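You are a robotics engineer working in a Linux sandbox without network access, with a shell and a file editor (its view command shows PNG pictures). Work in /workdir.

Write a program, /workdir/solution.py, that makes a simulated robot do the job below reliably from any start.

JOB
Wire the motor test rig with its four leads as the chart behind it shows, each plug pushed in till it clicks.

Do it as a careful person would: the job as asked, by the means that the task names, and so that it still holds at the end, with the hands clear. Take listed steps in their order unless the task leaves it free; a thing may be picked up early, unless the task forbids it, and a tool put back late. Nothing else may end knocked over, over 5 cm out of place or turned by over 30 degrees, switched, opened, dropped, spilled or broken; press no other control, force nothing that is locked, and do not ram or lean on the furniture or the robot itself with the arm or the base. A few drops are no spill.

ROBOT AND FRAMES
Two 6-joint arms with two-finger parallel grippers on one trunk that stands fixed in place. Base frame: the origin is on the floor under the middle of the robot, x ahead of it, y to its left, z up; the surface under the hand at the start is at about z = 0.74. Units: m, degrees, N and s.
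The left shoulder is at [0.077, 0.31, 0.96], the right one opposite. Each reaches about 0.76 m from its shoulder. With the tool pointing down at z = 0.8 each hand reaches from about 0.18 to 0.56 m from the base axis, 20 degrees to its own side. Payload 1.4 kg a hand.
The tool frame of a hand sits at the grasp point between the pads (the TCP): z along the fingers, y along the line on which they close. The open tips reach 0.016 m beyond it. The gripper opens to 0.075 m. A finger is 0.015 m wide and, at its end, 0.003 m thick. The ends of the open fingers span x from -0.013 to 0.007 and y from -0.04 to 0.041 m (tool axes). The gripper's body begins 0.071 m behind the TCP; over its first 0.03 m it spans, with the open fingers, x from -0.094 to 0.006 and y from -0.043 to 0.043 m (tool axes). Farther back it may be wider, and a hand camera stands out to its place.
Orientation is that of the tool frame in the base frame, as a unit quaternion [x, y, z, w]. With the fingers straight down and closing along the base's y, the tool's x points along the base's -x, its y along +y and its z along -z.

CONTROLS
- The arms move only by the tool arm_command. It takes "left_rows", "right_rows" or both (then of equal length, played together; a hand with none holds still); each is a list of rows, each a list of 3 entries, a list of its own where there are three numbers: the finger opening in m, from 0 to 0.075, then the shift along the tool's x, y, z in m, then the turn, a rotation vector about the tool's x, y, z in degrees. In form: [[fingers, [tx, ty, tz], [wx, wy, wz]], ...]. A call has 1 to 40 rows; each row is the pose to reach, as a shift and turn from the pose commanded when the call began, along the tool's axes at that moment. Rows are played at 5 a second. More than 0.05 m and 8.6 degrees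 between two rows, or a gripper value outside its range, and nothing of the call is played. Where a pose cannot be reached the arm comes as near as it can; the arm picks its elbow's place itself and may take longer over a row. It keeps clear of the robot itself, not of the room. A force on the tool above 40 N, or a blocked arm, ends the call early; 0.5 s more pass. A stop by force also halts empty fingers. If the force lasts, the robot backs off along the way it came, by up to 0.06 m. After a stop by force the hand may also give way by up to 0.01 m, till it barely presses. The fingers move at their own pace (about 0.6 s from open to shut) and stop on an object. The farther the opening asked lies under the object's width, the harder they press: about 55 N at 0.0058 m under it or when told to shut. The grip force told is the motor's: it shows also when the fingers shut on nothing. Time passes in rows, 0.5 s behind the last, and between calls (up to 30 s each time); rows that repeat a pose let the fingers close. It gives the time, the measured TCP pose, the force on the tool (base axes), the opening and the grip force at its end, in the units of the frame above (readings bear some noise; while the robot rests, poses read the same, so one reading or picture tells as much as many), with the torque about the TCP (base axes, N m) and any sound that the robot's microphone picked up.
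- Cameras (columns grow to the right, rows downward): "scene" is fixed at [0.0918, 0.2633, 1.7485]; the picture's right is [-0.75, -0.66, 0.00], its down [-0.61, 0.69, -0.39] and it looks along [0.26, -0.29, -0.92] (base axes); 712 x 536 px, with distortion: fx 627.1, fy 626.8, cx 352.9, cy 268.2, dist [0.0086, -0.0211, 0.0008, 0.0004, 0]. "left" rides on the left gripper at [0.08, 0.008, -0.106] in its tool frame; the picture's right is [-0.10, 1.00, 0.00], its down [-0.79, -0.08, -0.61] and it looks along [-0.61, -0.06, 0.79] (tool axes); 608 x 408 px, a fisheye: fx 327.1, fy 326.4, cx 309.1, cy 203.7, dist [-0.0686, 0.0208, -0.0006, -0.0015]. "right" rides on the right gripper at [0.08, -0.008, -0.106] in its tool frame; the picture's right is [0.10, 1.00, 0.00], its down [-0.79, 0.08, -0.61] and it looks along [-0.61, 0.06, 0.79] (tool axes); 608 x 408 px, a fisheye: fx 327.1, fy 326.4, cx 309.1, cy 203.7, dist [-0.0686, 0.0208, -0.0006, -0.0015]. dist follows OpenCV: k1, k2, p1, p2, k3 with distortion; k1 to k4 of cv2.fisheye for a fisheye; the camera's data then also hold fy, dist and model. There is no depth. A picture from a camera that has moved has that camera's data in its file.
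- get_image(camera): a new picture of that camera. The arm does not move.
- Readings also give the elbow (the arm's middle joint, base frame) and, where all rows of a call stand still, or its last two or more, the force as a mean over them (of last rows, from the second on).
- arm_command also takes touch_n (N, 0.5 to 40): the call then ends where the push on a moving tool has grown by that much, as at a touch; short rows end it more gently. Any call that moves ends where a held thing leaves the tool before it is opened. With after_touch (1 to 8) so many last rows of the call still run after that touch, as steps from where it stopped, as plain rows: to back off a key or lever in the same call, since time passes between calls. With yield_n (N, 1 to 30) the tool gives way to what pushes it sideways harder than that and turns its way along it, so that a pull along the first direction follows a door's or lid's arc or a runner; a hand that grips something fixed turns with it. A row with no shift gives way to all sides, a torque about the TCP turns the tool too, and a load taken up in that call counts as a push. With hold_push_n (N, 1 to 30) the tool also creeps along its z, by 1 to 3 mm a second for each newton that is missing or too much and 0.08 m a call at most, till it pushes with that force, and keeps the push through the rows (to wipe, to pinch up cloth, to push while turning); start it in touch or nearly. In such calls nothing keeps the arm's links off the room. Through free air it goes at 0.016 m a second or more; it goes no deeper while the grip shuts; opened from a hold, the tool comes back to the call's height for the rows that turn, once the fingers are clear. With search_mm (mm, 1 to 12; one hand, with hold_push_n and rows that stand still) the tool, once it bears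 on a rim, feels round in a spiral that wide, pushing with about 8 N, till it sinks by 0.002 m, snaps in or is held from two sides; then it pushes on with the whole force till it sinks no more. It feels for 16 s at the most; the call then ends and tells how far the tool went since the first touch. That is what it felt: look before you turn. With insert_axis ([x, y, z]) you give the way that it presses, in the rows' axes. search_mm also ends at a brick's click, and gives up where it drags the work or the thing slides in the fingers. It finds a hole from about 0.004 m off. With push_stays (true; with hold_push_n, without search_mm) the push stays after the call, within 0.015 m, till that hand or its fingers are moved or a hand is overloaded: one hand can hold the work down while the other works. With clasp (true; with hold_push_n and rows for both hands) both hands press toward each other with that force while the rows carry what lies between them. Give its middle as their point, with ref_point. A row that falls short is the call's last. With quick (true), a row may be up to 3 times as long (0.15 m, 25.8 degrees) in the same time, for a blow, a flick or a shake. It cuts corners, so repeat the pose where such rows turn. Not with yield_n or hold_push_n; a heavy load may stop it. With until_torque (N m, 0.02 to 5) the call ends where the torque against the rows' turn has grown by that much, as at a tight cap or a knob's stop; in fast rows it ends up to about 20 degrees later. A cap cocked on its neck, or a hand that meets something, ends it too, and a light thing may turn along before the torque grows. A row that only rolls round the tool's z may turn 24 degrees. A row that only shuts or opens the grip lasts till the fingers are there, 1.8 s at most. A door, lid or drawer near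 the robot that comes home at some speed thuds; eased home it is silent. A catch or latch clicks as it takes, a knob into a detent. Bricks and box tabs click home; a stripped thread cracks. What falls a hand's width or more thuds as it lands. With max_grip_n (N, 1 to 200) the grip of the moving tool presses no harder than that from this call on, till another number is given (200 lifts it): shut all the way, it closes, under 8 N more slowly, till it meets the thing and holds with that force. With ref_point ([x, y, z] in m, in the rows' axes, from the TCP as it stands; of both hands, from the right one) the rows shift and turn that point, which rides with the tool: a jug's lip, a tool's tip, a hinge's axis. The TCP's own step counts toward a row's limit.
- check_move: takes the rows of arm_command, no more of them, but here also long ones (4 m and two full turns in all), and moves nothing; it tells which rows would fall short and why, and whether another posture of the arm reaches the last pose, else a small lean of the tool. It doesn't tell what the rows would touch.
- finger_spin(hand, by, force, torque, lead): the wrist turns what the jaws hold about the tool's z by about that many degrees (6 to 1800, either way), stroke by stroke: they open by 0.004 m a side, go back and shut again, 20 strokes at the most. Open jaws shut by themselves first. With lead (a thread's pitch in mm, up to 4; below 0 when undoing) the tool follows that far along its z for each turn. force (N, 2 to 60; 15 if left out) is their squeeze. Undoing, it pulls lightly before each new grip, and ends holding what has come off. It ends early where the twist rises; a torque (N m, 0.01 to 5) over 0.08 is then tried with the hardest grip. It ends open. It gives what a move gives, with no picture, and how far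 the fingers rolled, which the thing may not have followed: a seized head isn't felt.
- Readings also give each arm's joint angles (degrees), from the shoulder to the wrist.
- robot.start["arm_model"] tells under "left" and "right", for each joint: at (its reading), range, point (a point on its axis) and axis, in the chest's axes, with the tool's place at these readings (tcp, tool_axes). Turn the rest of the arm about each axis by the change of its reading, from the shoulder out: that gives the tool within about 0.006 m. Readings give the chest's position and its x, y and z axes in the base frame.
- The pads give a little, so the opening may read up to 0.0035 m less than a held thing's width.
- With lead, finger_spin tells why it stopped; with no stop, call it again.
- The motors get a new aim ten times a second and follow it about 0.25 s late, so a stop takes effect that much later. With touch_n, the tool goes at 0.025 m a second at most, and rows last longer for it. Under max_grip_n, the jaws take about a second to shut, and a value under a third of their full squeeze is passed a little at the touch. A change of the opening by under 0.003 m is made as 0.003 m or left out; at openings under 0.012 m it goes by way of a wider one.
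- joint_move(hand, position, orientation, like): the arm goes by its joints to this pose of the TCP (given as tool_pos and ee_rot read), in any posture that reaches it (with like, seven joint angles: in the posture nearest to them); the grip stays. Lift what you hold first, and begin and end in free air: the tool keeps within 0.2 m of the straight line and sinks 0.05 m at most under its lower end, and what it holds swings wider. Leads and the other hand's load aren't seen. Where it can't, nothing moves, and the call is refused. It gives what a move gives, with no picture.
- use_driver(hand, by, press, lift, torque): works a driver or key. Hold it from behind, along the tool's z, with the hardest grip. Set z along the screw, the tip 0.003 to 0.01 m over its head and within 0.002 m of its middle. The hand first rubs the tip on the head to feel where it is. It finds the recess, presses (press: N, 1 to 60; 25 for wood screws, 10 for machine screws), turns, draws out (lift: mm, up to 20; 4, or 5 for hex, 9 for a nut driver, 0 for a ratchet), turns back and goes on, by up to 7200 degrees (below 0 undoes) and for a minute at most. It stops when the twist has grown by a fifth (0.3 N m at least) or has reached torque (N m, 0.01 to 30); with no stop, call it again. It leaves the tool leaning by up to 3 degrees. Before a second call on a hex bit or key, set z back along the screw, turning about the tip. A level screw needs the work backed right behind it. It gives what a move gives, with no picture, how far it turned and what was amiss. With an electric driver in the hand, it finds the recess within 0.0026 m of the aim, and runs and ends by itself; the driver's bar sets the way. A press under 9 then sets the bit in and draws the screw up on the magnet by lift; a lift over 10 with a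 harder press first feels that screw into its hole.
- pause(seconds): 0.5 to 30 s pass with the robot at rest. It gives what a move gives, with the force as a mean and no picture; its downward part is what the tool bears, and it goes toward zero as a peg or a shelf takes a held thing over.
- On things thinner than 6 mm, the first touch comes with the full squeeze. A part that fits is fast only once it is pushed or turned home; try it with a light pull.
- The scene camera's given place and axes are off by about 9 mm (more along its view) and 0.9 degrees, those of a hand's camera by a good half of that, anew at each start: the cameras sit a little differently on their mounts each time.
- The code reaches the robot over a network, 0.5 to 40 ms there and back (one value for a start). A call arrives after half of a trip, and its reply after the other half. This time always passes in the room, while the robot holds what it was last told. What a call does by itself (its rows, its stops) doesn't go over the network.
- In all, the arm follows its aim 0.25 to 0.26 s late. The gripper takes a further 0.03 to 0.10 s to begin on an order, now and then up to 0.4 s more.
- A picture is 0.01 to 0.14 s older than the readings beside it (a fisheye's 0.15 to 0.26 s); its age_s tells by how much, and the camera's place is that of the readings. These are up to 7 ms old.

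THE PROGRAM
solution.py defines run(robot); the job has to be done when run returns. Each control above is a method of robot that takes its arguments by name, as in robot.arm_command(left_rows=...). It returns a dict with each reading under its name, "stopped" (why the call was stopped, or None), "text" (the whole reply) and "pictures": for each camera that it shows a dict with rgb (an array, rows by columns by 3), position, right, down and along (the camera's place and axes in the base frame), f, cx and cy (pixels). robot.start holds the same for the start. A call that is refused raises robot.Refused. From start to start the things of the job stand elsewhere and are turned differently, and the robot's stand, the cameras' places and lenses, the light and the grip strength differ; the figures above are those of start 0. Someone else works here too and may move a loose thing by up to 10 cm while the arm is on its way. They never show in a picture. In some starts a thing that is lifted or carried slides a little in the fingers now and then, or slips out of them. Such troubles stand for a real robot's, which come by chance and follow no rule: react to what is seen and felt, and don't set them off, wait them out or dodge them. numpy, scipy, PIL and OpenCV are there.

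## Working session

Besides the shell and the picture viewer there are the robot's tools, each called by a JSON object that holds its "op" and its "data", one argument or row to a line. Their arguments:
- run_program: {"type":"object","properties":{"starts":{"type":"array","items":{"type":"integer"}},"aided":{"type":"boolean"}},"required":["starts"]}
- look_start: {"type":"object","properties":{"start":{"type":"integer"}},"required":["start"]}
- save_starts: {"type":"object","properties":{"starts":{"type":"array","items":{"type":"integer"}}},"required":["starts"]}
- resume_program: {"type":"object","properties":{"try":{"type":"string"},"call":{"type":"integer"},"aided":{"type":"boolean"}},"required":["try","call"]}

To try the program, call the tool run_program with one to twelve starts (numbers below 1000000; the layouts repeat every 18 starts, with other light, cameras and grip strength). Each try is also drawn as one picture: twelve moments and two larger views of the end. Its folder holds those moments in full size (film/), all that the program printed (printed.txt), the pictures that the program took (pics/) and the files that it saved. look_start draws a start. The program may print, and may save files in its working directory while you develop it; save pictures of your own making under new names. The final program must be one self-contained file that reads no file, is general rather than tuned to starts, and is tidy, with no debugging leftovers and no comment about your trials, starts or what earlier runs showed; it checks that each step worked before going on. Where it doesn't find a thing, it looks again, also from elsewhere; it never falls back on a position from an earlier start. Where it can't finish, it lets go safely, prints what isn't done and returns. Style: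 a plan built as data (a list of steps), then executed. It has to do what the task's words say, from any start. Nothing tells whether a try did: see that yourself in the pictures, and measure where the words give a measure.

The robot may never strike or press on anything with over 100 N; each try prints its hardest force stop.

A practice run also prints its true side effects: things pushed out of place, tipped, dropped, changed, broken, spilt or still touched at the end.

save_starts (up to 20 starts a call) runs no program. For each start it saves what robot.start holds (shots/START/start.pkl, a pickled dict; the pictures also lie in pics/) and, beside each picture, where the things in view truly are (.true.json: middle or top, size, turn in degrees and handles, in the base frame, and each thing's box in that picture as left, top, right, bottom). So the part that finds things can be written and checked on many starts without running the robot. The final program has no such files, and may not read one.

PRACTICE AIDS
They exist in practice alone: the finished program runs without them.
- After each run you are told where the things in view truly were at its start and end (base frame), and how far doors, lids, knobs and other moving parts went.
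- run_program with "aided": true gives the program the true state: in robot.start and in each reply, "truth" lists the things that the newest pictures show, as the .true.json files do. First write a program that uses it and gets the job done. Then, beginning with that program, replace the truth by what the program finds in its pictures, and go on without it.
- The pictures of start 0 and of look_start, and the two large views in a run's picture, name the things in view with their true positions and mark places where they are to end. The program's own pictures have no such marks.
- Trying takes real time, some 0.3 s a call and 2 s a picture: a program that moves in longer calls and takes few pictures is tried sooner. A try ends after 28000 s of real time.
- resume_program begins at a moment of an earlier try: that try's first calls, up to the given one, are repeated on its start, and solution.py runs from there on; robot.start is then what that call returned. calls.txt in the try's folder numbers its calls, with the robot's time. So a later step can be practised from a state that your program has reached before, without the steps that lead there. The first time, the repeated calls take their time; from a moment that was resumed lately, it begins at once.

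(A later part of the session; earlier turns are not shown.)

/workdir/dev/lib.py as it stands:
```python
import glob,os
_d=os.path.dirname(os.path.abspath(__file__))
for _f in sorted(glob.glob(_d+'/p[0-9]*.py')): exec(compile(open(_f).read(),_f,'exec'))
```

```bash
cd /workdir/dev; wc -l p[0-9]*.py; cat /workdir/solution.py | head; ls; tail -120 p4_plugs.py
```

```text
   183 p0_head.py
    35 p1_rigdata.py
   130 p2_rig.py
   145 p3_solids.py
   291 p4_plugs.py
    56 p5_kin.py
    10 p5_zconsts.py
   277 p6_arm.py
   181 p7_table.py
   251 p8_grasps.py
   522 p9_job.py
  2081 total
import sys; sys.path.insert(0,'/workdir/dev')
import xlib, x3
def run(robot): xlib.harness(robot,x3.make(1001))
__pycache__
between.pkl
brief.sh
build.py
calls.py
charts.py
cols.pkl
crop.py
e.py
ed.py
final_candidate.py
held.py
held_new.pkl
held_new2.pkl
held_old.pkl
heldset.pkl
lib.py
old
p0_head.py
p1_rigdata.py
p2_rig.py
p3_solids.py
p4_plugs.py
p5_kin.py
p5_zconsts.py
p6_arm.py
p7_table.py
p8_grasps.py
p9_job.py
poses004.pkl
poses005.pkl
probe.py
raw.py
redviews.pkl
show.py
startviews.pkl
state_blue.pkl
state_red.pkl
state_red_in.pkl
stub.py
t1.py
t10.py
t11.py
t12.py
t13.py
t14.py
t15.py
t16.py
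t17.py
t18.py
t19.py
t2.py
t20.py
t21.py
t22.py
t23.py
t24.py
t25.py
t26.py
t27.py
t28.py
t29.py
t3.py
t30.py
t31.py
t32.py
t33.py
t34.py
t35.py
t36.py
t37.py
t38.py
t39.py
t4.py
t5.py
t6.py
t7.py
t8.py
t9.py
x1.py
x2.py
x3.py
x_drift.py
xlib.py
    rear, gaps = points[:, 0] < -0.012, np.arange(-0.004, 0.016, 0.001)
    colour = np.minimum(tint(view.rgb, kind.hue) * view.rgb.max(axis=-1) / np.median(view.grey), 1)
    pixels = view.project(apply(home, points[rear] - gaps[:, None, None] * (1, 0, 0)))
    contrast = sample(colour, pixels - 1.5 * normals[rear]) - sample(colour, pixels + 1.5 * normals[rear])
    scores = np.average(contrast, axis=1, weights=lengths[rear])
    if scores.max() < 0.3:
        return np.inf
    step = np.r_[0, 0, 0, -max(gaps[scores.argmax()], 0), 0, 0, 0]
    for reach in (3, 2, 2):
        points, found, normals, weight = plug_evidence(view, view.pose, kind, nudged(home, step[:6]), reach, None)
        weight = (weight * (points[:, 0] < -0.012) / 0.6)[:, None]
        step = fit(lambda step: edge_errors(view, view.pose, home, step, points, found, normals) * weight, step,
                   block_diag(spread((1, 1.5, 3), (0.004, 0.0005, 0.0003)), 0.3 ** 2), 0.5 * reach)[0]
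    return -step[3]


def silhouette(view, parts, place, grow=0):
    mask = np.zeros(view.grey.shape, np.uint8)
    for part in parts:
        cv2.fillConvexPoly(mask, part.cover(view, inverse(view.pose) @ place), 1)
    return cv2.dilate(mask, np.ones((2 * grow + 1, 2 * grow + 1))) > 0


def cord_likeness(view, kind):
    """How much each pixel looks like this kind's cord; a black one is whatever is dull and much darker than around."""
    if kind.cord_hue:
        return likeness(view.rgb, kind.cord_hue)
    around = cv2.medianBlur(np.clip(view.grey, 0, 255).astype(np.uint8), 25) + 12.0
    dark = np.clip(2.5 * np.log(around / (view.grey + 12)) - 0.7, 0, 1)
    return (dark * np.exp(-(tones(view.rgb)[..., :2] ** 2).sum(-1) / 0.47 ** 2)).astype(np.float32)


def lying(kind, x, y, heading, level=0.0):
    """The pose of a plug that lies flat on this level with the middle of its body at this place."""
    return pose(turn("z", heading), (x, y, level + kind.body[2] / 2)) @ pose(None, (kind.body[0] / 2, 0, 0))


def best_lying(view, kind, colour, cord, spots, level):
    """Of all headings and these pixels for its middle, the one that fits a plug best: score and pose."""
    middle = view.on_level(spots.mean(axis=0), level + kind.body[2] / 2)[0]
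    shifts = (spots - view.project(middle))[:, None]
    tail = np.outer(np.arange(-0.052, -0.037, 0.002), (1, 0, 0))
    best = (0.0, None)
    for heading in range(0, 360, 12):
        place = lying(kind, *middle[:2], heading, level)
        eye = apply(inverse(place), view.pose[:3, 3])
        points, tangents, outline, part = showing_edges(plug_parts(kind), eye, 0.003)
        use = outline & (part <= (0 if kind.round else 1))
        pixels, normals = edge_normals(view, inverse(view.pose) @ place, points[use], tangents[use])
        inner, outer = (sample(colour, pixels + way * 1.8 * normals + shifts) for way in (-1, 1))
        scores = (inner - 0.6 * outer).mean(1) + 0.25 * sample(cord, view.project(apply(place, tail)) + shifts).mean(1)
        if scores.max() > best[0]:
            found = view.on_level(spots[scores.argmax()], middle[2])[0]
            best = (scores.max(), lying(kind, *found[:2], heading, level))
    return best


def find_plugs(view, kind, region, level=0.0):
    """The plugs of a kind in this region of a picture, about so high up: score, pose and covariance, best first."""
    colour = likeness(view.rgb, kind.hue) * region
    cord = cv2.dilate(cord_likeness(view, kind), np.ones((3, 3)))
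    found = []
    while len(found) < 6:
        depth = cv2.distanceTransform((colour > 0.5).astype(np.uint8), cv2.DIST_L2, 3)
        _, deepest, _, peak = cv2.minMaxLoc(depth)
        if deepest < 2.8:
            break
        blobs = cv2.connectedComponents((depth > 0.55 * deepest).astype(np.uint8))[1]
        blob = blobs == blobs[peak[::-1]]
        spots = np.argwhere(blob)[:, ::-1].astype(float)
        score, place = best_lying(view, kind, colour, cord, spots[::1 + len(spots) // 500], level)
        if score > 0.5:
            place, doubt, _ = fine_plug(view, view.pose, kind, place, LYING_DOUBT * (6 if level else 1), place)
            found.append((score, place, doubt))
            blob = silhouette(view, plug_parts(kind), place, 1)
        colour[blob] = 0
        colour[peak[::-1]] = 0
    return sorted(found, key=lambda hit: -hit[0])




# ---------------------------------------------------------------- the cords

CORD_LENGTH, STRIDE = 0.343, 0.006
FLEXES = np.radians([-7, -3.5, -1.5, 0, 1.5, 3.5, 7])  # how the bend may change from one stride to the next


def cord_end(view, place, level):
    """Where the cord leaves a plug and which way it runs, as that appears on this level: x, y and heading."""
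    a, b = view.on_level(view.project(apply(place, [(-0.038, 0, 0), (-0.048, 0, 0)])), level)
    return np.r_[a[:2], np.arctan2(b[1] - a[1], b[0] - a[0])]


def cord_links(view, kind, start, goals):
    """How clearly a smooth cord of the right length runs from one plug to each of the others; 0 where none is seen.

    The likeliest ways are followed stride by stride. Where the picture shows nothing, a stride counts for nothing.
    """
    tolls = np.interp(cv2.GaussianBlur(cord_likeness(view, kind), (0, 0), 1.0), (0, 0.5, 1), TOLLS)
    level = 0.8 * start[2, 3]
    ends = np.array([cord_end(view, goal, level) for goal in goals])
    ways = np.array([(*cord_end(view, start, level) + (0, 0, swing), bend, (swing / 0.3) ** 2)
                     for swing, bend in product(np.arange(-0.6, 0.61, 0.1), (-0.1, 0, 0.1))])
    best = np.zeros(len(goals))
    for length in np.arange(STRIDE, 1.15 * CORD_LENGTH, STRIDE):
        x, y, heading, bend, cost = ways.T[..., None]
        heading, bend = heading + bend + FLEXES, bend + FLEXES
        x, y = x + STRIDE * np.cos(heading), y + STRIDE * np.sin(heading)
        pixels = view.project(np.dstack([x, y, np.full_like(x, level)]))
        cost = cost + sample(tolls, pixels) * view.shows(pixels) + (bend / 0.55) ** 2 + (FLEXES / FLEX) ** 2
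        ways = np.dstack([x, y, heading, bend, cost]).reshape(-1, 5)[np.argsort(cost, axis=None)]
        bins = np.rint(ways[:, :4] / (0.003, 0.003, 0.1, 0.06)) @ (1e9, 1e6, 1e3, 1)
        ways = ways[np.sort(np.unique(bins, return_index=True)[1])[:3000]]
        miss = ways[:, None, :3] - ends
        arrival = ways[:, 4:] + (miss[..., :2] ** 2).sum(-1) / 0.006 ** 2 + 6 * (1 + np.cos(miss[..., 2]))
        best = np.maximum(best, -arrival.min(axis=0) - ((length - CORD_LENGTH) / 0.012) ** 2)
    return best
FLEX=0.1
TOLLS=(1.5, -0.2, -0.45)
```

```bash
cd /workdir/dev; cat t39.py; echo ------; cat t36.py; echo -----; cat x3.py; echo ----; cat xlib.py
```

```text
from xlib import *
def resumed(spec):
    run=rundir(spec); L=[e for e in run_log(run)['log'] if e['tag']=='survey'][-6:]
    F=sorted((f for f in glob.glob(f'{run}/pics/*.png')),key=lambda f:int(os.path.basename(f).split('_')[0])); k=sum(c[0]=='get_image' for c in run_log(run)['calls']); V=[]
    for e in L:
        f=F[len(F)-1-(k-sum(c[0]=='get_image' for c in run_log(run)['calls'][:e['pic'][0]]))]
        d=json.load(open(f[:-3]+'json')); d['rgb']=cv2.imread(f)[...,::-1]; v=View(d); v.pose=e['camera']; V.append(v)
    return V
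def logged(spec,n,count):
    run=rundir(spec); L=[e for e in run_log(run)['log'] if e['tag']=='survey' and e['n']<=n][-count:]; V=[]
    for e in L: v=load_view(run,e['pic']); v.pose=e['camera']; V.append(v)
    return V,[p for kk,l,p,f in e['plugs'] if kk=='red' and f]+[socket_pose(s) for s,kk in e['seated'].items() if kk=='red']
cases={'X':(resumed('42')[1:5],[socket_pose(s) for s in ['SUPPLY OUT','METER OUT','METER IN','DRIVER POWER']])}
for spec,n,c in (('39.1001',1701,4),('39.1001',775,1),('39.1001',834,1),('32.63',8,2),('37.88',329,2),('37.110',8,2),('32.64',8,2),('37.109',142,1),('39.1001',1447,1)): cases[f'{spec}:{n}']=logged(spec,n,c)
for flex,tolls in eval(sys.argv[1]):
    lib.FLEX,lib.TOLLS=flex,tolls; s=f'{flex} {tolls}'
    for name,(V,P) in cases.items():
        E=np.zeros((4,4))
        for v in V:
            sh=[i for i in range(len(P)) if v.shows(v.project(apply(P[i],(-0.04,0,0))))]
            for c,i in enumerate(sh[:-1],1): E[i,sh[c:]]+=cord_links(v,RED,P[i],[P[j] for j in sh[c:]])
        s+=f" | {name.split('.')[-1]} "+'/'.join(f'{(E[a]+E[b])/len(V):.0f}' for a,b in PAIRINGS)
    print(s,flush=True)
------
# pairing of the red plugs by their cords, against the truth: one line per run of looks
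from xlib import *
from multiprocessing import Pool
def one(run):
    D=run_log(run); o=origin_of(int(run.split('start')[-1])); R=[]; seqs=[[]]
    for e in D['log']:
        if e['tag']=='survey': seqs[-1].append(e)
        elif e['tag']=='lying' and seqs[-1]: seqs.append([])
    for k,seq in enumerate(seqs):
        if not seq: continue
        e=seq[1] if k==0 else seq[-1]; seq=seq[:2] if k==0 else seq
        ns=sum(kk=='red' for kk in e['seated'].values())
        if k and ns in(0,): continue
        T={}
        for f in seq:
            tr=D['calls'][f['pic'][0]-1][2].get('truth') or []; c=0
            if sum(t['name']=='red lead' for t in tr)!=2: continue
            for t in tr:
                c+=t['name']=='red lead'
                if t['name']=='red lead plug': T[c,tuple(t['centre'])]=1
        T=[(c,np.array(p)-o) for c,p in T]
        P=[p for kk,l,p,f in e['plugs'] if kk=='red' and f]+[socket_pose(s) for s,kk in e['seated'].items() if kk=='red']
        if not T or len(P)<2: continue
        lab=[min(T,key=lambda t:np.linalg.norm(t[1]-apply(p,(-0.013,0,0))))[0] for p in P]
        if lab.count(1)>2 or lab.count(2)>2: continue
        n=len(P); lab+=[1]*(2-lab.count(1))+[2]*(2-lab.count(2)); E=np.zeros((4,4))
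        for f in seq[-6:]:
            v=load_view(run,f['pic']); v.pose=f['camera']
            sh=[i for i in range(n) if v.shows(v.project(apply(P[i],(-0.04,0,0))))]
            for c,i in enumerate(sh[:-1],1): E[i,sh[c:]]=np.maximum(E[i,sh[c:]],cord_links(v,RED,P[i],[P[j] for j in sh[c:]]))
        sc=[E[a]+E[b] for a,b in PAIRINGS]; true=[lab[a[0]]==lab[a[1]] for a,b in PAIRINGS].index(True)
        R.append((os.path.basename(run),e['n'],k==0,ns,n,len(seq),sc[true],max(s for i,s in enumerate(sc) if i!=true)))
    return R
if __name__=='__main__':
    runs=[r for pat in sys.argv[1:] for r in sorted(glob.glob(f'/workdir/runs/{pat}'))]
    with Pool(2) as p: R=sum(p.map(one,runs,1),[])
    for name,sel in (('first',lambda r:r[2]),('1 seated',lambda r:r[3]==1),('2-3 seated',lambda r:r[3] in(2,3)),('all',lambda r:r[3]==4)):
        Q=[r for r in R if sel(r)]; print(name,len(Q),'true',np.percentile([r[6] for r in Q],[0,5,25,50]).round(),'false',np.percentile([r[7] for r in Q],[50,90,100]).round())
        for r in sorted(Q,key=lambda r:r[6]-r[7])[:6]: print('   ',r[0],r[1],'seen',r[4],'views',r[5],f'{r[6]:.0f} {r[7]:.0f}')
-----
# go on from the end of a try in which all plugs are seated
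from xlib import *
def make(s):
    def work(R):
        start=pickle.load(open(f'/workdir/shots/{s}/start.pkl','rb'))
        pics={}
        for side in('left','right'):
            r=R.get_image(camera=side); pics[side]=r['pictures'][side]
        R.pause(seconds=0.5); start.update({k:v for k,v in R.last.items() if k!='pictures'}); start['pictures']=pics; R.start=start
        job=Job(R); T=job.table; T.plugs=[]
        for lead in CHART:
            for socket in CHART[lead]: T.seat(Plug(LEADS[lead],lead),socket)
        job.found=set(KINDS); job.survey(); job.inspected=False; job.inspect()
        print('misplaced',T.misplaced())
        for step in make_plan(): execute(job,step)
        print('seated',{k:v.lead for k,v in T.seated.items()})
    return work
----
from lib import *
import lib, pickle, time, json, glob, os, sys, traceback
np.set_printoptions(linewidth=200,suppress=True)
def dd(a,b):
    d=difference(a,b); return f'{np.degrees(d[:3]).round(1)} {(d[3:]*1000).round(1)}'
def origin_of(s):
    s%=18; return np.array({1:(0.49,-0.074),2:(0.49,-0.074),3:(0.54,0.076),16:(0.54,0.076),7:(0.54,-0.024)}.get(s,(0.49,-0.024))+(0.74,))
def start_truth(s):
    T={}
    for f in glob.glob(f'/workdir/shots/{s}/pics/*.true.json'):
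        d=json.load(open(f)); d=d if isinstance(d,list) else d.get('things',d)
        for t in d: T[t['name'],tuple(t['centre'])]=t
    return list(T.values())
def sheet(T,n,name='/workdir/view/a.png'):
    T=list(T)
    while len(T)%n: T.append(T[0]*0)
    cv2.imwrite(name,np.vstack([np.hstack(T[k:k+n]) for k in range(0,len(T),n)]))
KIND={k.name:k for k in KINDS}
class Logged:
    """Counts calls, keeps the newest reply and picture name."""
    def __init__(s,robot): s.robot=robot; s.start=robot.start; s.Refused=robot.Refused; s.last=robot.start; s.n=0; s.truth=None; s.pic=None; s.calls=[]
    def __getattr__(s,name):
        if name.startswith('__'): raise AttributeError(name)
        def call(**kw):
            r=getattr(s.robot,name)(**kw); s.n+=1
            if 'time' in r: s.last=r
            if r.get('truth'): s.truth=r['truth']
            if name=='get_image': s.pic=(s.n,kw['camera'])
            if r.get('stopped') or r.get('heard'): out(f"   !{s.n} {r.get('stopped') or ''} {r.get('heard') or ''}")
            s.calls.append((name,kw,{k:v for k,v in r.items() if k not in('pictures',)}))
            return r
        return call
LOG=[]; LINES=[]; CTX={}
def out(line): LINES.append(line)
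def true_near(kind,place):
    R=CTX['robot']; T=[t for t in R.truth or [] if 'plug' in t['name'] and t['name'].startswith(kind.name)]
    if not T: return ''
    c=apply(place,[(kind.nose[0]-0.036)/2,0,0])+CTX['origin']
    t=min(T,key=lambda t:np.linalg.norm(c-t['centre']))
    return f" T{((c-t['centre'])*1000).round(1)} {(heading_of(place)-t['yaw']-90+180)%360-180:.0f} {t.get('tilt')}"
def note(tag,**kw):
    R=CTX['robot']; e=dict(tag=tag,n=R.n,pic=R.pic,time=R.last['time']); s=f"{R.n} {tag}"
    for k,v in kw.items():
        if k=='view': e['camera']=v.pose; e['marks']=len(v.marks); s+=f' m{len(v.marks)}'
        elif k=='kind': e[k]=v.name
        elif k=='camera': e[k]=v
        elif k=='table':
            e['plugs']=[(p.kind.name,p.lead,p.pose,p.fresh) for p in v.plugs]; e['cords']={k.name:np.packbits(c) for k,c in v.cords.items()}; e['seated']={a:b.kind.name for a,b in v.seated.items()}
            s+=' '+' '.join(f"{p.lead[:3]}({p.pose[0,3]*1000:.0f},{p.pose[1,3]*1000:.0f},{heading_of(p.pose):.0f})" for p in v.plugs if p.fresh)
        elif k=='grasp':
            if v: s+=f" {v.plug.lead} {v.arm.side} at({v.plug.pose[0,3]*1000:.0f},{v.plug.pose[1,3]*1000:.0f},{heading_of(v.plug.pose):.0f}) H{v.hold.pitch}/{v.hold.along*1000:.0f}{'b'*v.hold.backward} op{v.opening*1000:.0f} as{v.aside*1000:.0f} en{v.entry if v.entry is None else round(v.entry*1000)} c{v.cost:.2f}{' LOOP'*v.in_loop}{' TANGLE'*bool(v.dangle)}"+('' if v.target is None else f" to({v.target[0,3]*1000:.0f},{v.target[1,3]*1000:.0f},{heading_of(v.target):.0f})")
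        elif isinstance(v,tuple) and len(v)==2 and np.shape(v[0])==(4,4): e[k]=v; s+=f' {k}{dd(*v)}'
        elif np.shape(v)==(4,4):
            e[k]=v
            if k=='place' and tag in('press','seat'): s+=' '+dd(v,pose(None,(0,min(SOCKETS.values(),key=lambda y:abs(y-v[1,3])),SOCKET_HEIGHT)))
        elif k=='hand': e[k]=v
        elif isinstance(v,np.ndarray): e[k]=v; s+=f' {k}{(v*1000).round(1)}'
        elif isinstance(v,float): e[k]=v; s+=f' {k}={v:.3g}'
        else: e[k]=str(v); s+=f' {k}={v}'
    if 'place' in kw and 'kind' in kw: s+=true_near(kw['kind'],kw['place'])
    LOG.append(e)
    if tag=='lying' and LOG[-2]['tag']=='_fit': s+=f" sh{LOG[-2]['share']:.2f}"
    if tag[0]!='_': out(s)
lib.note=note
def harness(robot,work=None):
    R=Logged(robot); s=int(os.getcwd().split('start')[-1]); CTX.update(robot=R,origin=origin_of(s)); LOG.clear(); LINES.clear(); t0=time.process_time()
    try: (work or lib.run)(R)
    except Exception: out(traceback.format_exc()); print(traceback.format_exc()[-600:])
    finally:
        open('notes.txt','w').write('\n'.join(LINES)+'\n'); pickle.dump(dict(log=LOG,calls=R.calls),open('log.pkl','wb'))
        print(verdict(R,s),f"calls {R.n} t {R.last['time']:.0f} cpu {time.process_time()-t0:.0f} setbacks {sum(e['tag']=='setback' for e in LOG)} dabs {sum(e['tag']=='dab' for e in LOG)} snaps {sum('snap' in e.get('heard','') for e in LOG)}")
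def verdict(R,s):
    T=[t for t in R.truth or [] if 'plug' in t['name']]; o=origin_of(s)
    return 'seen in:%d'%sum(any(np.abs(np.array(t['centre'])-o-(-0.012,y,0.042)).max()<0.0025 for t in T) for y in SOCKETS.values())
@lru_cache(8)
def run_log(run): return pickle.load(open(run+'/log.pkl','rb'))
def load_view(run,pic):
    k=sum(c[0]=='get_image' for c in run_log(run)['calls'][:pic[0]])-1
    F=sorted((f for f in glob.glob(f'{run}/pics/*.png') if not os.path.basename(f).startswith('000')),key=lambda f:int(os.path.basename(f).split('_')[0])); f=F[k]
    d=json.load(open(f[:-3]+'json')); d['rgb']=cv2.imread(f)[...,::-1]
    return View(d)
def rundir(n):
    n=str(n); a,b=(n.split(".")+["*"])[:2]
    return glob.glob(f"/workdir/runs/{int(a):03d}_start{b}")[0]
```

```bash
cd /workdir/dev; cat p7_table.py p9_job.py
```

```text
# ---------------------------------------------------------------- the table

CELL = 0.002
CORNER = np.array([-0.34, -0.34])
GRID = CORNER + CELL * np.stack(np.mgrid[:170, :340], axis=-1)

HANGING_HEIGHT = 0.02
PAIRINGS = [((0, 1), (2, 3)), ((0, 2), (1, 3)), ((0, 3), (1, 2))]

# What the hand keeps clear of, as ranges of x, y and z: the rig, its base, and whatever stands to the right of it.
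FIXTURES = [((0.0, 0.2), (right, left), (0, top)) for left, right, top, _, _ in MODULES] + [
    ((-0.006, 0.2), (-0.262, 0.262), (0, 0.012)), ((0.025, 0.2), (-0.262, 0.262), (0, 0.13)),
    ((-0.24, 0.1), (-0.6, -0.308), (0, 0.02)), ((-0.24, 0.1), (-0.6, -0.318), (0, 0.062))]


def socket_pose(socket):
    return pose(None, (0, SOCKETS[socket], SOCKET_HEIGHT))


def cells(points):
    index = np.clip(np.rint((points[..., :2] - CORNER) / CELL).astype(int), 0, np.array(GRID.shape[:2]) - 1)
    return index[..., 0], index[..., 1]


def clearances(blocked):
    """For each cell, how far away the nearest blocked one is."""
    return CELL * np.minimum(cv2.distanceTransform((~blocked).astype(np.uint8), cv2.DIST_L2, 5), 50)


@dataclass(eq=False)
class Plug:
    """One end of a lead. It is `fresh` if it has been seen since the last thing was moved."""
    kind: Kind
    lead: str
    pose: np.ndarray = None
    doubt: np.ndarray = None
    fresh: bool = False

    def update(self, place, doubt):
        """Note where the plug is seen. Half hidden it may seem turned end for end; it isn't if it lies where it did."""
        middle = (-self.kind.body[0] / 2, 0, 0)
        if self.pose is None or self.pose[:3, 0] @ place[:3, 0] > -0.9 or np.linalg.norm(
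                apply(place, middle) - apply(self.pose, middle)) > 0.015:
            self.pose, self.doubt = place, doubt
        self.fresh = True

    def footprint(self):
        local = apply(inverse(self.pose), np.dstack([GRID, np.zeros(GRID.shape[:2])]))
        along, width = local[..., 0], np.where(local[..., 0] > 0, self.kind.nose[1], self.kind.body[1])
        return (along > -self.kind.body[0]) & (along < self.kind.nose[0]) & (np.abs(local[..., 1]) < width / 2)


class Table:
    """What is known of the loose plugs, the cords and the sockets that have been filled."""

    def __init__(self, leads, chart):
        self.plugs, self.chart = [Plug(kind, lead) for lead, kind in leads.items() for _ in range(2)], chart
        self.views = []  # the pictures from above since the last thing was moved
        self.seated = {}  # the plug in each socket
        self.cords = {kind: np.zeros(GRID.shape[:2], bool) for kind in KINDS}

    def seat(self, plug, socket):
        self.plugs = [other for other in self.plugs if other is not plug]
        self.seated[socket], plug.pose = plug, socket_pose(socket)

    def unseat(self, socket):
        self.plugs.append(self.seated.pop(socket))

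    def other_end(self, plug):
        return next(other for other in [*self.plugs, *self.seated.values()]
                    if other.lead == plug.lead and other is not plug)

    def entangled(self, plug):
        """Whether this plug's lead lies loose, with its cord over or under that of another loose lead."""
        band = clearances(self.cords[plug.kind]) < 0.0055
        parts = cv2.connectedComponents(band.astype(np.uint8))[1]
        tail = apply(plug.pose, np.outer(np.arange(-0.09, -0.035, 0.005), (1, 0, 0)))
        own = band & np.isin(parts, parts[cells(tail)])
        return self.other_end(plug) in self.plugs and any(
            (own & self.cords[other.kind]).sum() > 8 for other in self.plugs if other.kind is not plug.kind)

    def disturbed(self):
        self.views = []
        for plug in self.plugs:
            plug.fresh = False

    def region(self, view, level, nearest):
        """The part of a picture that shows this level before the rig, up to x = `nearest`, without the seated plugs."""
        floor = view.on_level(np.mgrid[:view.width, :view.height].T, level).reshape(view.height, view.width, 3)
        region = (view.free & (floor[..., 0] < nearest) & (floor[..., 0] > -0.33) & (np.abs(floor[..., 1]) < 0.31)
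                  & (np.abs(floor[..., 1] - view.pose[1, 3]) < 0.25))
        for plug in self.seated.values():
            region &= ~silhouette(view, plug_parts(plug.kind), plug.pose, 3)
        return region

    def find_hanging(self, plug):
        """Look for a plug that a cord holds up in the air."""
        hits = []
        for view in self.views:
            region = self.region(view, HANGING_HEIGHT, 0.0)
            for other in self.plugs:
                if other.kind is plug.kind and other.lead != plug.lead:
                    region &= ~silhouette(view, plug_parts(other.kind), other.pose, 5)
            hits += find_plugs(view, plug.kind, region, HANGING_HEIGHT)
        if hits:
            plug.update(*max(hits, key=lambda hit: hit[0])[1:])

    def take_in(self, view):
        """Bring plugs and cords up to date from a picture taken from above."""
        self.views = self.views[-8:] + [view]
        region = self.region(view, 0.005, -0.008)
        inner = cv2.erode(region.astype(np.uint8), np.ones((7, 7))) > 0
        bodies = np.zeros(region.shape, bool)
        for kind in KINDS:
            known = [plug for plug in self.plugs if plug.kind is kind]
            found = [hit[1:] for hit in find_plugs(view, kind, region)] if known else []
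            self.match(known, [hit for hit in found if shows_whole(view, inner, kind, hit[0])],
                       lambda place: shows_whole(view, inner, kind, place))
            for place, _ in found:
                bodies |= silhouette(view, plug_parts(kind)[0 if kind.round else 2:], place, 2)
        pixels = view.project(np.dstack([GRID, np.full(GRID.shape[:2], 0.003)]))
        seen = view.shows(pixels) & (sample(region.astype(np.float32), pixels) > 0.9)
        for kind in KINDS:
            self.cords[kind][seen] = sample(cord_likeness(view, kind) * ~bodies, pixels)[seen] > 0.4

    @staticmethod
    def match(known, found, in_sight):
        """Give each pose that was found to the plug that it most likely belongs to."""
        def cost(plug, place):
            if plug.pose is None:
                return 0.02 ** 2
            gap = distance(plug.pose, place)
            return gap ** 2 + (0 if gap < 0.02 or in_sight(plug.pose) else 0.1 ** 2)

        costs = np.array([[cost(plug, place) for place, _ in found] for plug in known]).reshape(len(known), len(found))
        for row, column in zip(*linear_sum_assignment(costs + 1e-6 * np.arange(len(found)))):
            known[row].update(*found[column])

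    def pair_up(self, kind):
        """Sort the four plugs of two leads of one colour into pairs by their cords; tells whether that is sure."""
        plugs = [plug for plug in [*self.plugs, *self.seated.values()] if plug.kind is kind]
        if len(plugs) < 4:
            return True
        links = np.zeros((4, 4))
        for view in self.views:
            shown = [i for i, plug in enumerate(plugs) if (plug.fresh or plug not in self.plugs)
                     and view.shows(view.project(apply(plug.pose, (-0.04, 0, 0))))]
            for count, i in enumerate(shown[:-1], 1):
                seen = cord_links(view, kind, plugs[i].pose, [plugs[j].pose for j in shown[count:]])
                links[i, shown[count:]] = np.maximum(links[i, shown[count:]], seen)
        scores = [links[a] + links[b] + 7 * (plugs[a[0]].lead == plugs[a[1]].lead) for a, b in PAIRINGS]
        note("pairs", scores=np.round(scores).astype(int).tolist(), leads=" ".join(p.lead[:3] for p in plugs))
        self.name_leads([[plugs[i] for i in pair] for pair in PAIRINGS[np.argmax(scores)]])
        return np.diff(np.sort(scores))[-1] > 12

    def name_leads(self, pairs):
        """Name two like leads after the sockets they are in already; failing that, the left one first."""
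        def merit(order):
            in_place = sum(self.seated.get(socket) in pair for lead, pair in zip(leads, order)
                           for socket in self.chart[lead])
            return in_place, sum(plug.pose[1, 3] for plug in order[0])

        leads = [lead for lead in self.chart if any(plug.lead == lead for pair in pairs for plug in pair)]
        for lead, (a, b) in zip(leads, max(pairs, pairs[::-1], key=merit)):
            a.lead = b.lead = lead

    def in_doubt(self, kind):
        """Whether a loose plug of the one lead may be taken for the other end of a lead that is begun."""
        loose = [plug.lead for plug in self.plugs if plug.kind is kind]
        return len(set(loose)) > 1 and len(loose) < 4 and not self.pair_up(kind)

    def misplaced(self):
        return [socket for socket, plug in self.seated.items() if socket not in self.chart[plug.lead]]


def shows_whole(view, region, kind, place):
    """Whether both ends of a plug's body lie in this region of the picture."""
    pixels = view.project(apply(place, [[(0, 0, 0), (-kind.body[0], 0, 0)]]))
    return bool((view.shows(pixels) & (sample(region.astype(np.float32), pixels) > 0.5)).all())


# ---------------------------------------------------------------- handling a plug

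EMPTY_LEVEL, CARRY_LEVEL, HANGING_LEVEL = 0.115, 0.09, 0.33
LOOP_EXIT = -0.04
WIDE_OPEN = 0.07
CLICKS = {"snap", "click"}
PROBE_FORCE = 15
# The pushes that seat a plug, as x, y and z; the later ones rock it.
SEATING_FORCES = [(26, 0, 0), (29, 0, 0), (31, 0, -3), (31, 0, 3), (32, 3, 0), (32, -3, 0)]
PULLING_FORCES = (6, 12, 18, 24, 30)
# Where round the socket's seen middle the nose is tried, as y and z.
SEEK = 0.0008 * np.array([(0, 0), (0, 0), (0, -1), (0, 1), (1, 0), (-1, 0), (0, -2), (0, 2), (2, 0), (-2, 0)])


class Handling:
    """One plug's way from the table into a socket, or to a better place on the table."""

    def __init__(self, table, grasp):
        self.table, self.grasp = table, grasp
        self.arm, self.plug, self.kind = grasp.arm, grasp.plug, grasp.plug.kind
        self.view = None  # the last picture of the plug on the table
        self.taken = self.held = None  # the plug's pose in the tool frame: as it was gripped, and as last seen

    @property
    def place(self):
        return self.arm.tool @ self.held

    def tool_for(self, place):
        return place @ inverse(self.held)

    def see_lying(self, least=0.3):
        """Look at the plug on the table again; tells whether it is there. It may have been nudged since."""
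        arm, view = self.arm, self.arm.look()
        found = arm.find_plug(view, self.kind, max(least, 0.6))
        if not found:
            doubt = arm.cover[18:, 18:]
            arm.watch(self.plug.pose, doubt + spread((2, 2, 5), (0.002, 0.004, 0.001)))
            found = arm.find_plug(view, self.kind, least)
            if not found:
                arm.watch(self.plug.pose, doubt)
        note("lying", view=view, camera=arm.camera_for(arm.errors), kind=self.kind, place=arm.plug_for(arm.errors), moved=(arm.plug_for(arm.errors), self.plug.pose), tool=(arm.tool, self.grasp.tool(arm.plug_for(arm.errors))))
        self.view, view.pose, self.plug.pose = view, arm.camera_for(arm.errors), arm.plug_for(arm.errors)
        return found

    def check_gaps(self):
        """A cord that lies beside the plug, inside the fingers, would be gripped and carried off with it."""
        hold, place, view = self.grasp.hold, self.plug.pose, self.view
        cords = np.max([cord_likeness(view, kind) for kind in KINDS], axis=0)
        enclosed = hold.enclosed(self.kind, place, self.arm.opening, apply(inverse(place) @ self.arm.tool, PINCH)[1],
                                 lambda points: sample(cords, view.project(points)))
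        if enclosed > 0.7 and apply(place, (hold.along, 0, -self.kind.body[2] / 2))[2] < 0.001:
            raise Setback("a cord lies between the plug and a finger")

    def see_held(self):
        self.check_grip()
        view = self.arm.look()
        self.taken, self.held, share = find_held(view, self.arm.mount, self.kind, self.taken, self.arm.opening)
        note("held", view=view, kind=self.kind, place=self.place, share=share, hidden=hidden_share(view, self.kind, self.place), moved=(self.place, self.arm.tool @ self.taken), hand=self.arm.opening, held=self.held, mount=self.arm.mount)
        if not self.kind.round and hidden_share(view, self.kind, self.place) > 0.15:
            raise Setback("a cord is caught between the fingers")
        if share < 0.4:
            raise Setback("the plug doesn't sit well in the fingers")
        if self.grasp.target is None and not 24 < np.degrees(np.arcsin(self.held[2, 0])) < 60:
            raise Setback("the plug has swung round in the fingers")

    def check_grip(self):
        width = self.grasp.hold.width(self.kind)
        if not width - (0.0036 if self.grasp.hold.on_body else 0.006) < self.arm.opening < width + 0.0015:
            raise Setback("the fingers don't hold the plug as they should")

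    def above(self, height, aside=0.0):
        return shifted(self.grasp.tool(self.plug.pose), y=aside, z=height)

    def approach(self):
        """Bring the open fingers just over the plug, brushing aside any cord that hangs there."""
        arm, grasp = self.arm, self.grasp
        arm.grip = grasp.opening
        arm.travel(self.above(0.07), EMPTY_LEVEL)
        arm.watch(self.plug.pose, self.plug.doubt + spread(2, 0.0015))
        if grasp.entry is None:
            if not self.see_lying():
                raise Setback("the plug isn't where it was seen")
            arm.follow([self.above(0.016)], pace=0.014)
        else:
            self.see_lying(least=0.8)
            arm.grip = NEARLY_SHUT
            arm.follow([self.above(0.06, grasp.entry)] * 3 + [self.above(0.013, grasp.entry)], pace=0.012, rest=2)
            arm.settle(self.above(0.013, grasp.entry), 0.005)
            arm.follow([self.above(0.013)], pace=0.006, rest=1, free=False)
            arm.fingers(grasp.opening)
        arm.settle(self.above(0.015 if grasp.entry is None else 0.012), 0.002)
        if not self.see_lying() and grasp.hold.on_body:
            raise Setback("the plug isn't where it was seen")

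    def straddle(self):
        """Lower the fingers on both sides of the plug."""
        arm, aim = self.arm, np.zeros(3)
        for tolerance in (0.0025, 0.0035, 0.005):
            arm.follow([shifted(self.above(0), *aim)], pace=0.006, free=False)
            self.see_lying()
            miss = arm.tool[:3, 3] - self.above(0)[:3, 3]
            if max(abs(miss @ self.plug.pose[:3, 0]), miss[2]) < tolerance:
                return
            aim -= 0.7 * np.clip(miss, -0.003, 0.003)
            raised = shifted(arm.tool, z=max(0, 0.013 - miss[2]))
            arm.follow([raised, shifted(self.above(0.014), *aim)], pace=0.01, rest=2)
        raise Setback("something keeps the fingers from getting down beside the plug")

    def take(self):
        arm, hold = self.arm, self.grasp.hold
        self.approach()
        self.straddle()
< truncated lines 294-368 >
... in range(4):
                arm.dab(self.tool_for(shifted(mouth, 0.002, *(aim + offset))))
                self.check_grip()
                view = arm.look()  # only for notes
                miss = self.miss(socket) - offset
                note("dab", at=(self.place, mouth), offset=offset, miss=miss, view=view, kind=self.kind, place=self.place, hand=arm.opening)
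                aim -= 0.6 * np.clip(miss, -0.002, 0.002)
                if np.abs(miss).max() < 0.0009:
                    break
            touched = self.place[0, 3]
            clicked = self.press((PROBE_FORCE, 0, 0))
            entered = self.place[0, 3] > min(touched + 0.0015, 0.003 - nose)
            if clicked or entered and self.push_home(socket):
                self.table.seat(self.plug, socket)
                return
            if entered:
                self.press((-12, 0, 0))
            else:
                self.touches_face()
            clear = shifted(arm.tool, x=min(0, -0.014 - nose - self.place[0, 3]))
            arm.follow([clear, shifted(clear, z=rise)], pace=0.01, free=False)
            self.see_held()
            if rise:
                arm.follow([clear], pace=0.02)
        raise Setback(f"the plug didn't go into {socket}")

    def miss(self, socket):
        return (apply(self.place, (self.kind.nose[0], 0, 0)) - socket_pose(socket)[:3, 3])[1:]

    def push_home(self, socket):
        """Push ever harder on a plug whose nose is in the socket, leaning against any drift that would jam it."""
        lean = np.zeros(3)
        for force in SEATING_FORCES:
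            drift = self.miss(socket) - (0, 0.0004)
            lean[1:] = np.clip(lean[1:] - 2500 * (drift - np.clip(drift, -0.0005, 0.0005)), -7, 7)
            if self.press(lean + force):
                self.press(lean + SEATING_FORCES[0])
                return True
        return False

    def press(self, force):
        """Push on the plug where it is; tells whether it clicked."""
        tip = apply(self.place, (self.kind.nose[0], 0, 0))
        self.arm.heard -= CLICKS
        self.arm.push(self.tool_for(pose(None, tip + (0.002 - self.kind.nose[0], 0, 0))), self.held[:3, 3], force)
        self.check_grip()
        view = self.arm.look()  # only for notes
        note("press", force=np.round(force).astype(int).tolist(), heard="snap" * bool(self.arm.heard & CLICKS), place=self.place, view=view, kind=self.kind, hand=self.arm.opening)
        return bool(self.arm.heard & CLICKS)

    def touches_face(self):
        """The nose rests on the rig's front: that tells how far the plug is from the camera."""
        ray = unit(self.held[:3, 3] - self.arm.mount[:3, 3])
        gap = np.clip(-self.kind.nose[0] - self.place[0, 3], -0.001, 0.004)
        self.taken = pose(self.taken[:3, :3], self.taken[:3, 3] + ray * gap)

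    def pull_out(self):
        """Draw a seated plug straight out, pulling no harder than it takes."""
        socket = next(socket for socket, plug in self.table.seated.items() if plug is self.plug)
        clear = shifted(socket_pose(socket), x=-0.025)
        for force in PULLING_FORCES:
            self.arm.push(self.tool_for(clear), self.held[:3, 3], (-force, 0, 0))
            self.check_grip()
            self.arm.look()
            note("pull", force=force, at=(self.place, clear))
            if self.place[0, 3] < -0.006:
                self.table.unseat(socket)
                self.arm.follow([self.tool_for(shifted(clear, x=-0.035, z=0.02))], pace=0.015, free=False)
                return
        raise Setback(f"the plug didn't come out of {socket}")

    def give_up(self):
        """Lay down whatever loose plug the hand still holds, and lift the hand clear."""
        arm = self.arm
        if self.held is not None and arm.opening > 0.004 and arm.tool[2, 3] > 0.03 and self.plug in self.table.plugs:
            arm.follow([shifted(arm.tool, x=min(0, -0.05 - arm.tool[0, 3]))], pace=0.01, free=False)
            self.lay_down(self.grasp.tool(fallback_place(self.table, self.grasp, self.place)))
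        else:
            self.let_go()

    # ---- what is done with a plug once it is taken

    def relocate(self):
        self.lift()
        self.lay_down(self.tool_for(self.grasp.target))

    def connect(self):
        self.lift()
        self.plug_in(self.grasp.socket)
        self.let_go()

    def reconnect(self):
        self.pull_out()
        self.plug_in(self.grasp.socket)
        self.let_go()

    def disconnect(self):
        self.pull_out()
        self.give_up()

    def tighten(self):
        self.push_home(self.grasp.socket)
        self.let_go()


# ---------------------------------------------------------------- the job

LEADS = {"motor lead": BLACK, "supply lead": RED, "signal lead": BLUE, "power lead": RED}
CHART = {"motor lead": ("STAND IN", "DRIVER MOTOR"), "supply lead": ("SUPPLY OUT", "METER IN"),
         "signal lead": ("THROTTLE OUT", "DRIVER SIGNAL"), "power lead": ("METER OUT", "DRIVER POWER")}
LOOKOUTS = [(-0.15, 0.0), (-0.22, 0.05), (-0.12, -0.05), (-0.2, -0.1), (-0.2, 0.1)]
ROUNDS, ATTEMPTS = 3, 4
STANDS_OUT = 0.0019


class Job:
    def __init__(self, robot):
        self.heard = set()
        self.left, self.right = self.arms = [Arm(robot, side, self.heard) for side in ("left", "right")]
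        self.table = Table(LEADS, CHART)
        self.parked, self.found, self.inspected = set(), set(), True

    def park(self, arm):
        if arm not in self.parked:
            arm.travel(inverse(arm.rig(arm.errors)) @ hand_pose((0.28, 0.45 * arm.outward, 0.99), 0), 0.2, 0.04)
            self.parked.add(arm)

    def call_up(self, arm):
        self.park(self.left if arm is self.right else self.right)
        self.parked.discard(arm)

    @staticmethod
    def lookout(arm, x, y):
        """The nearest pose to this place from which an arm can look down on the table and the rig."""
        places = (hand_pose((x, y + step * arm.outward, 0.23), 0) for step in np.arange(0, 0.5, 0.02))
        return next((place for place in places if arm.strain(place) < 0.5), None)

    def look_down(self, arm, x, y, opening=WIDE_OPEN):
        self.call_up(arm)
        place = self.lookout(arm, x, y)
        if place is None:
            return None
        arm.grip = opening
        arm.travel(place, EMPTY_LEVEL, 0.04)
        view = arm.look(fingers=True)
        arm.knows_rig |= len(view.marks) >= 8
        if not arm.knows_rig:
            arm.forget_rig()
            return None
        self.table.take_in(view)
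        note("survey", view=view, table=self.table)
        return view

    def handiest(self, y):
        return min(self.arms, key=lambda arm: 0.1 * (arm in self.parked) - y * arm.outward)

    def survey(self):
        """Find the rig with both hands' cameras, and the leads before it."""
        for count, (x, aside) in enumerate(LOOKOUTS):
            if self.found == set(KINDS) and all(arm.knows_rig for arm in self.arms):
                return
            for arm in (self.right, self.left):
                self.look_down(arm, x, aside + 0.13 * arm.outward, NEARLY_SHUT)
            for kind in set(KINDS) - self.found:
                if all(plug.fresh for plug in self.table.plugs if plug.kind is kind) and (
                        self.table.pair_up(kind) or count > 1):
                    self.found.add(kind)

    def find(self, lead, socket):
        """The lead's loose plugs that can be seen now: where they should be, anywhere on the table, or else over it."""
        plugs = self.loose(lead)
        other_end = self.table.other_end(plugs[0])
        expected = min((plug.pose[1, 3] for plug in plugs), key=lambda y: abs(y - SOCKETS[socket]))
        if other_end not in plugs:
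            expected = np.clip(expected, other_end.pose[1, 3] - 0.2, other_end.pose[1, 3] + 0.2)
        nearby = [(x, expected + aside) for x, aside in LOOKOUTS[:3]]
        for count, (x, y) in enumerate(nearby + list(product((-0.14, -0.22), (0.17, 0.0, -0.17)))):
            in_doubt = self.table.in_doubt(LEADS[lead]) and count < 3
            plugs = self.loose(lead)
            if not plugs or not in_doubt and (all if count < 2 else any)(plug.fresh for plug in plugs):
                break
            y = np.clip(y, -0.22, 0.22)
            self.look_down(self.handiest(y), x, y, (WIDE_OPEN, NEARLY_SHUT)[count % 2])
        if plugs and not any(plug.fresh for plug in plugs):
            self.table.find_hanging(plugs[0])
            note("hanging", table=self.table)
        return [plug for plug in plugs if plug.fresh]

    @property
    def oriented(self):
        return [arm for arm in self.arms if arm.knows_rig]

    def loose(self, lead):
        return [plug for plug in self.table.plugs if plug.lead == lead and plug.kind in self.found]

    def make_room(self, lead, sockets):
        """Where a loop from these sockets will hang over a lead, lay the lead's left plug between its strands."""
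        middle = np.mean([SOCKETS[socket] for socket in sockets])
        for _ in range(4):
            if len(self.loose(lead)) < 2 or set(sockets) & set(self.table.seated):
                return
            move = room_making_move(self.find(lead, sockets[0]), middle)
            if move is None:
                return
            plug, place = move
            grasps = carrying_grasps(self.oriented, Surroundings(self.table, plug), plug, [(0, place)])
            grasp = min(grasps, key=lambda grasp: grasp.cost, default=None)
            note("grasp", grasp=grasp, socket="room")
            if grasp is None or grasp.cost > HOPELESS:
                return
            self.handle(grasp, Handling.relocate)

    def wire(self, lead, sockets):
        """Finish this lead, so that no loose end of it gets in the way of the next.

        Where its second end is lost or can't be taken, the whole lead is lifted by the first, so that it falls afresh.
        """
        for socket in 2 * sockets:
            self.connect(lead, socket)
        filled = [socket for socket in sockets if socket in self.table.seated]
        if len(filled) == 1:
            self.handle_seated(filled[0], Handling.reconnect)
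            for socket in sockets:
                self.connect(lead, socket)

    def connect(self, lead, socket):
        """Put a loose end of this lead into the socket."""
        failed = []
        for _ in range(ATTEMPTS):
            if socket in self.table.seated or not self.loose(lead):
                return
            grasp = choose_grasp(self.oriented, self.table, self.find(lead, socket), socket, failed)
            note("grasp", grasp=grasp, socket=socket)
            if grasp is None:
                return
            if not self.handle(grasp, Handling.connect if grasp.target is None else Handling.relocate):
                failed.append((grasp.plug, grasp.hold))
            if "pop" in self.heard:
                self.inspect()

    def handle(self, grasp, work):
        """Take a plug and do this work with it; tells whether that went well."""
        self.call_up(grasp.arm)
        self.table.disturbed()
        self.inspected = False
        handling = Handling(self.table, grasp)
        try:
            handling.take()
            work(handling)
            return True
        except Setback as setback:
            note("setback", why=setback)
            print("Setback:", setback)
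            try:
                handling.give_up()
            except Setback:
                handling.let_go()
            return False

    def handle_seated(self, socket, work, gap=0.0, goal=None):
        """The same for the plug in this socket, which may stand out by a gap, or be meant for another socket."""
        plug = self.table.seated[socket]
        plug.pose, plug.doubt = shifted(socket_pose(socket), x=-gap), spread(2, 0.001)
        grasps = plugging_grasps(self.oriented, Surroundings(self.table, plug), plug, plug.pose, goal or socket)
        grasp = min(grasps, key=lambda grasp: grasp.cost, default=None)
        note("grasp", grasp=grasp, socket=work.__name__)
        if grasp is not None:
            self.handle(replace(grasp, dangle=True), work)

    def inspect(self):
        """Look at every filled socket and follow the cords between them.

        A plug that stands out is pushed home; one that is gone counts as loose.
        """
        if self.inspected:
            return
        self.heard.clear()
        readings = {socket: [] for socket in self.table.seated}
        for y, ((x, aside), opening) in product((0.13, -0.13), zip(LOOKOUTS, (WIDE_OPEN, NEARLY_SHUT, WIDE_OPEN))):
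            view = self.look_down(self.handiest(y), x, y + aside, opening)
            for socket, plug in self.table.seated.items() if view else ():
                readings[socket].append(find_seated(view, plug.kind, socket_pose(socket)))
        for kind in self.found:
            self.table.pair_up(kind)
        self.inspected = True
        note("inspect", gaps=" ".join(f"{np.median([g for g in v if g is not None and g < 1] or [1]) * 1000:.1f}" for k, v in readings.items()))
        for socket, gaps in readings.items():
            seen = [gap for gap in gaps if gap not in (None, np.inf)]
            if not seen and np.inf in gaps:
                self.table.unseat(socket)
            elif seen and np.median(seen) > STANDS_OUT:
                self.handle_seated(socket, Handling.tighten, gap=np.median(seen))

    def correct(self):
        """Move each plug that is in another lead's socket to its own, or lay it down while that is taken."""
        for socket in self.table.misplaced():
            goal = next((own for own in CHART[self.table.seated[socket].lead] if own not in self.table.seated), None)
            self.handle_seated(socket, Handling.reconnect if goal else Handling.disconnect, goal=goal)

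    def withdraw(self):
        for arm in self.arms:
            self.park(arm)


@dataclass(frozen=True)
class Step:
    action: Callable
    details: tuple = ()


def make_plan():
    """Each step skips what is done already, so the later rounds only take up what the first one left."""
    wiring = [Step(Job.survey), Step(Job.correct), Step(Job.make_room, ("power lead", CHART["motor lead"]))]
    wiring += [Step(Job.wire, (lead, sockets)) for lead, sockets in CHART.items()]
    return ROUNDS * (wiring + [Step(Job.inspect)]) + [Step(Job.withdraw)]


def execute(job, step):
    for _ in range(ATTEMPTS):
        try:
            step.action(job, *step.details)
            return
        except Setback as setback:
            print("Setback:", setback)


def run(robot):
    job = Job(robot)
    for step in make_plan():
        execute(job, step)
    done = set(job.table.seated) - set(job.table.misplaced())
    missing = [(lead, socket) for lead in CHART for socket in CHART[lead] if socket not in done]
    for lead, socket in missing:
        print(f"Not done: the {lead} isn't in {socket}.")
    if not missing:
        print("All eight plugs have clicked home.")
```

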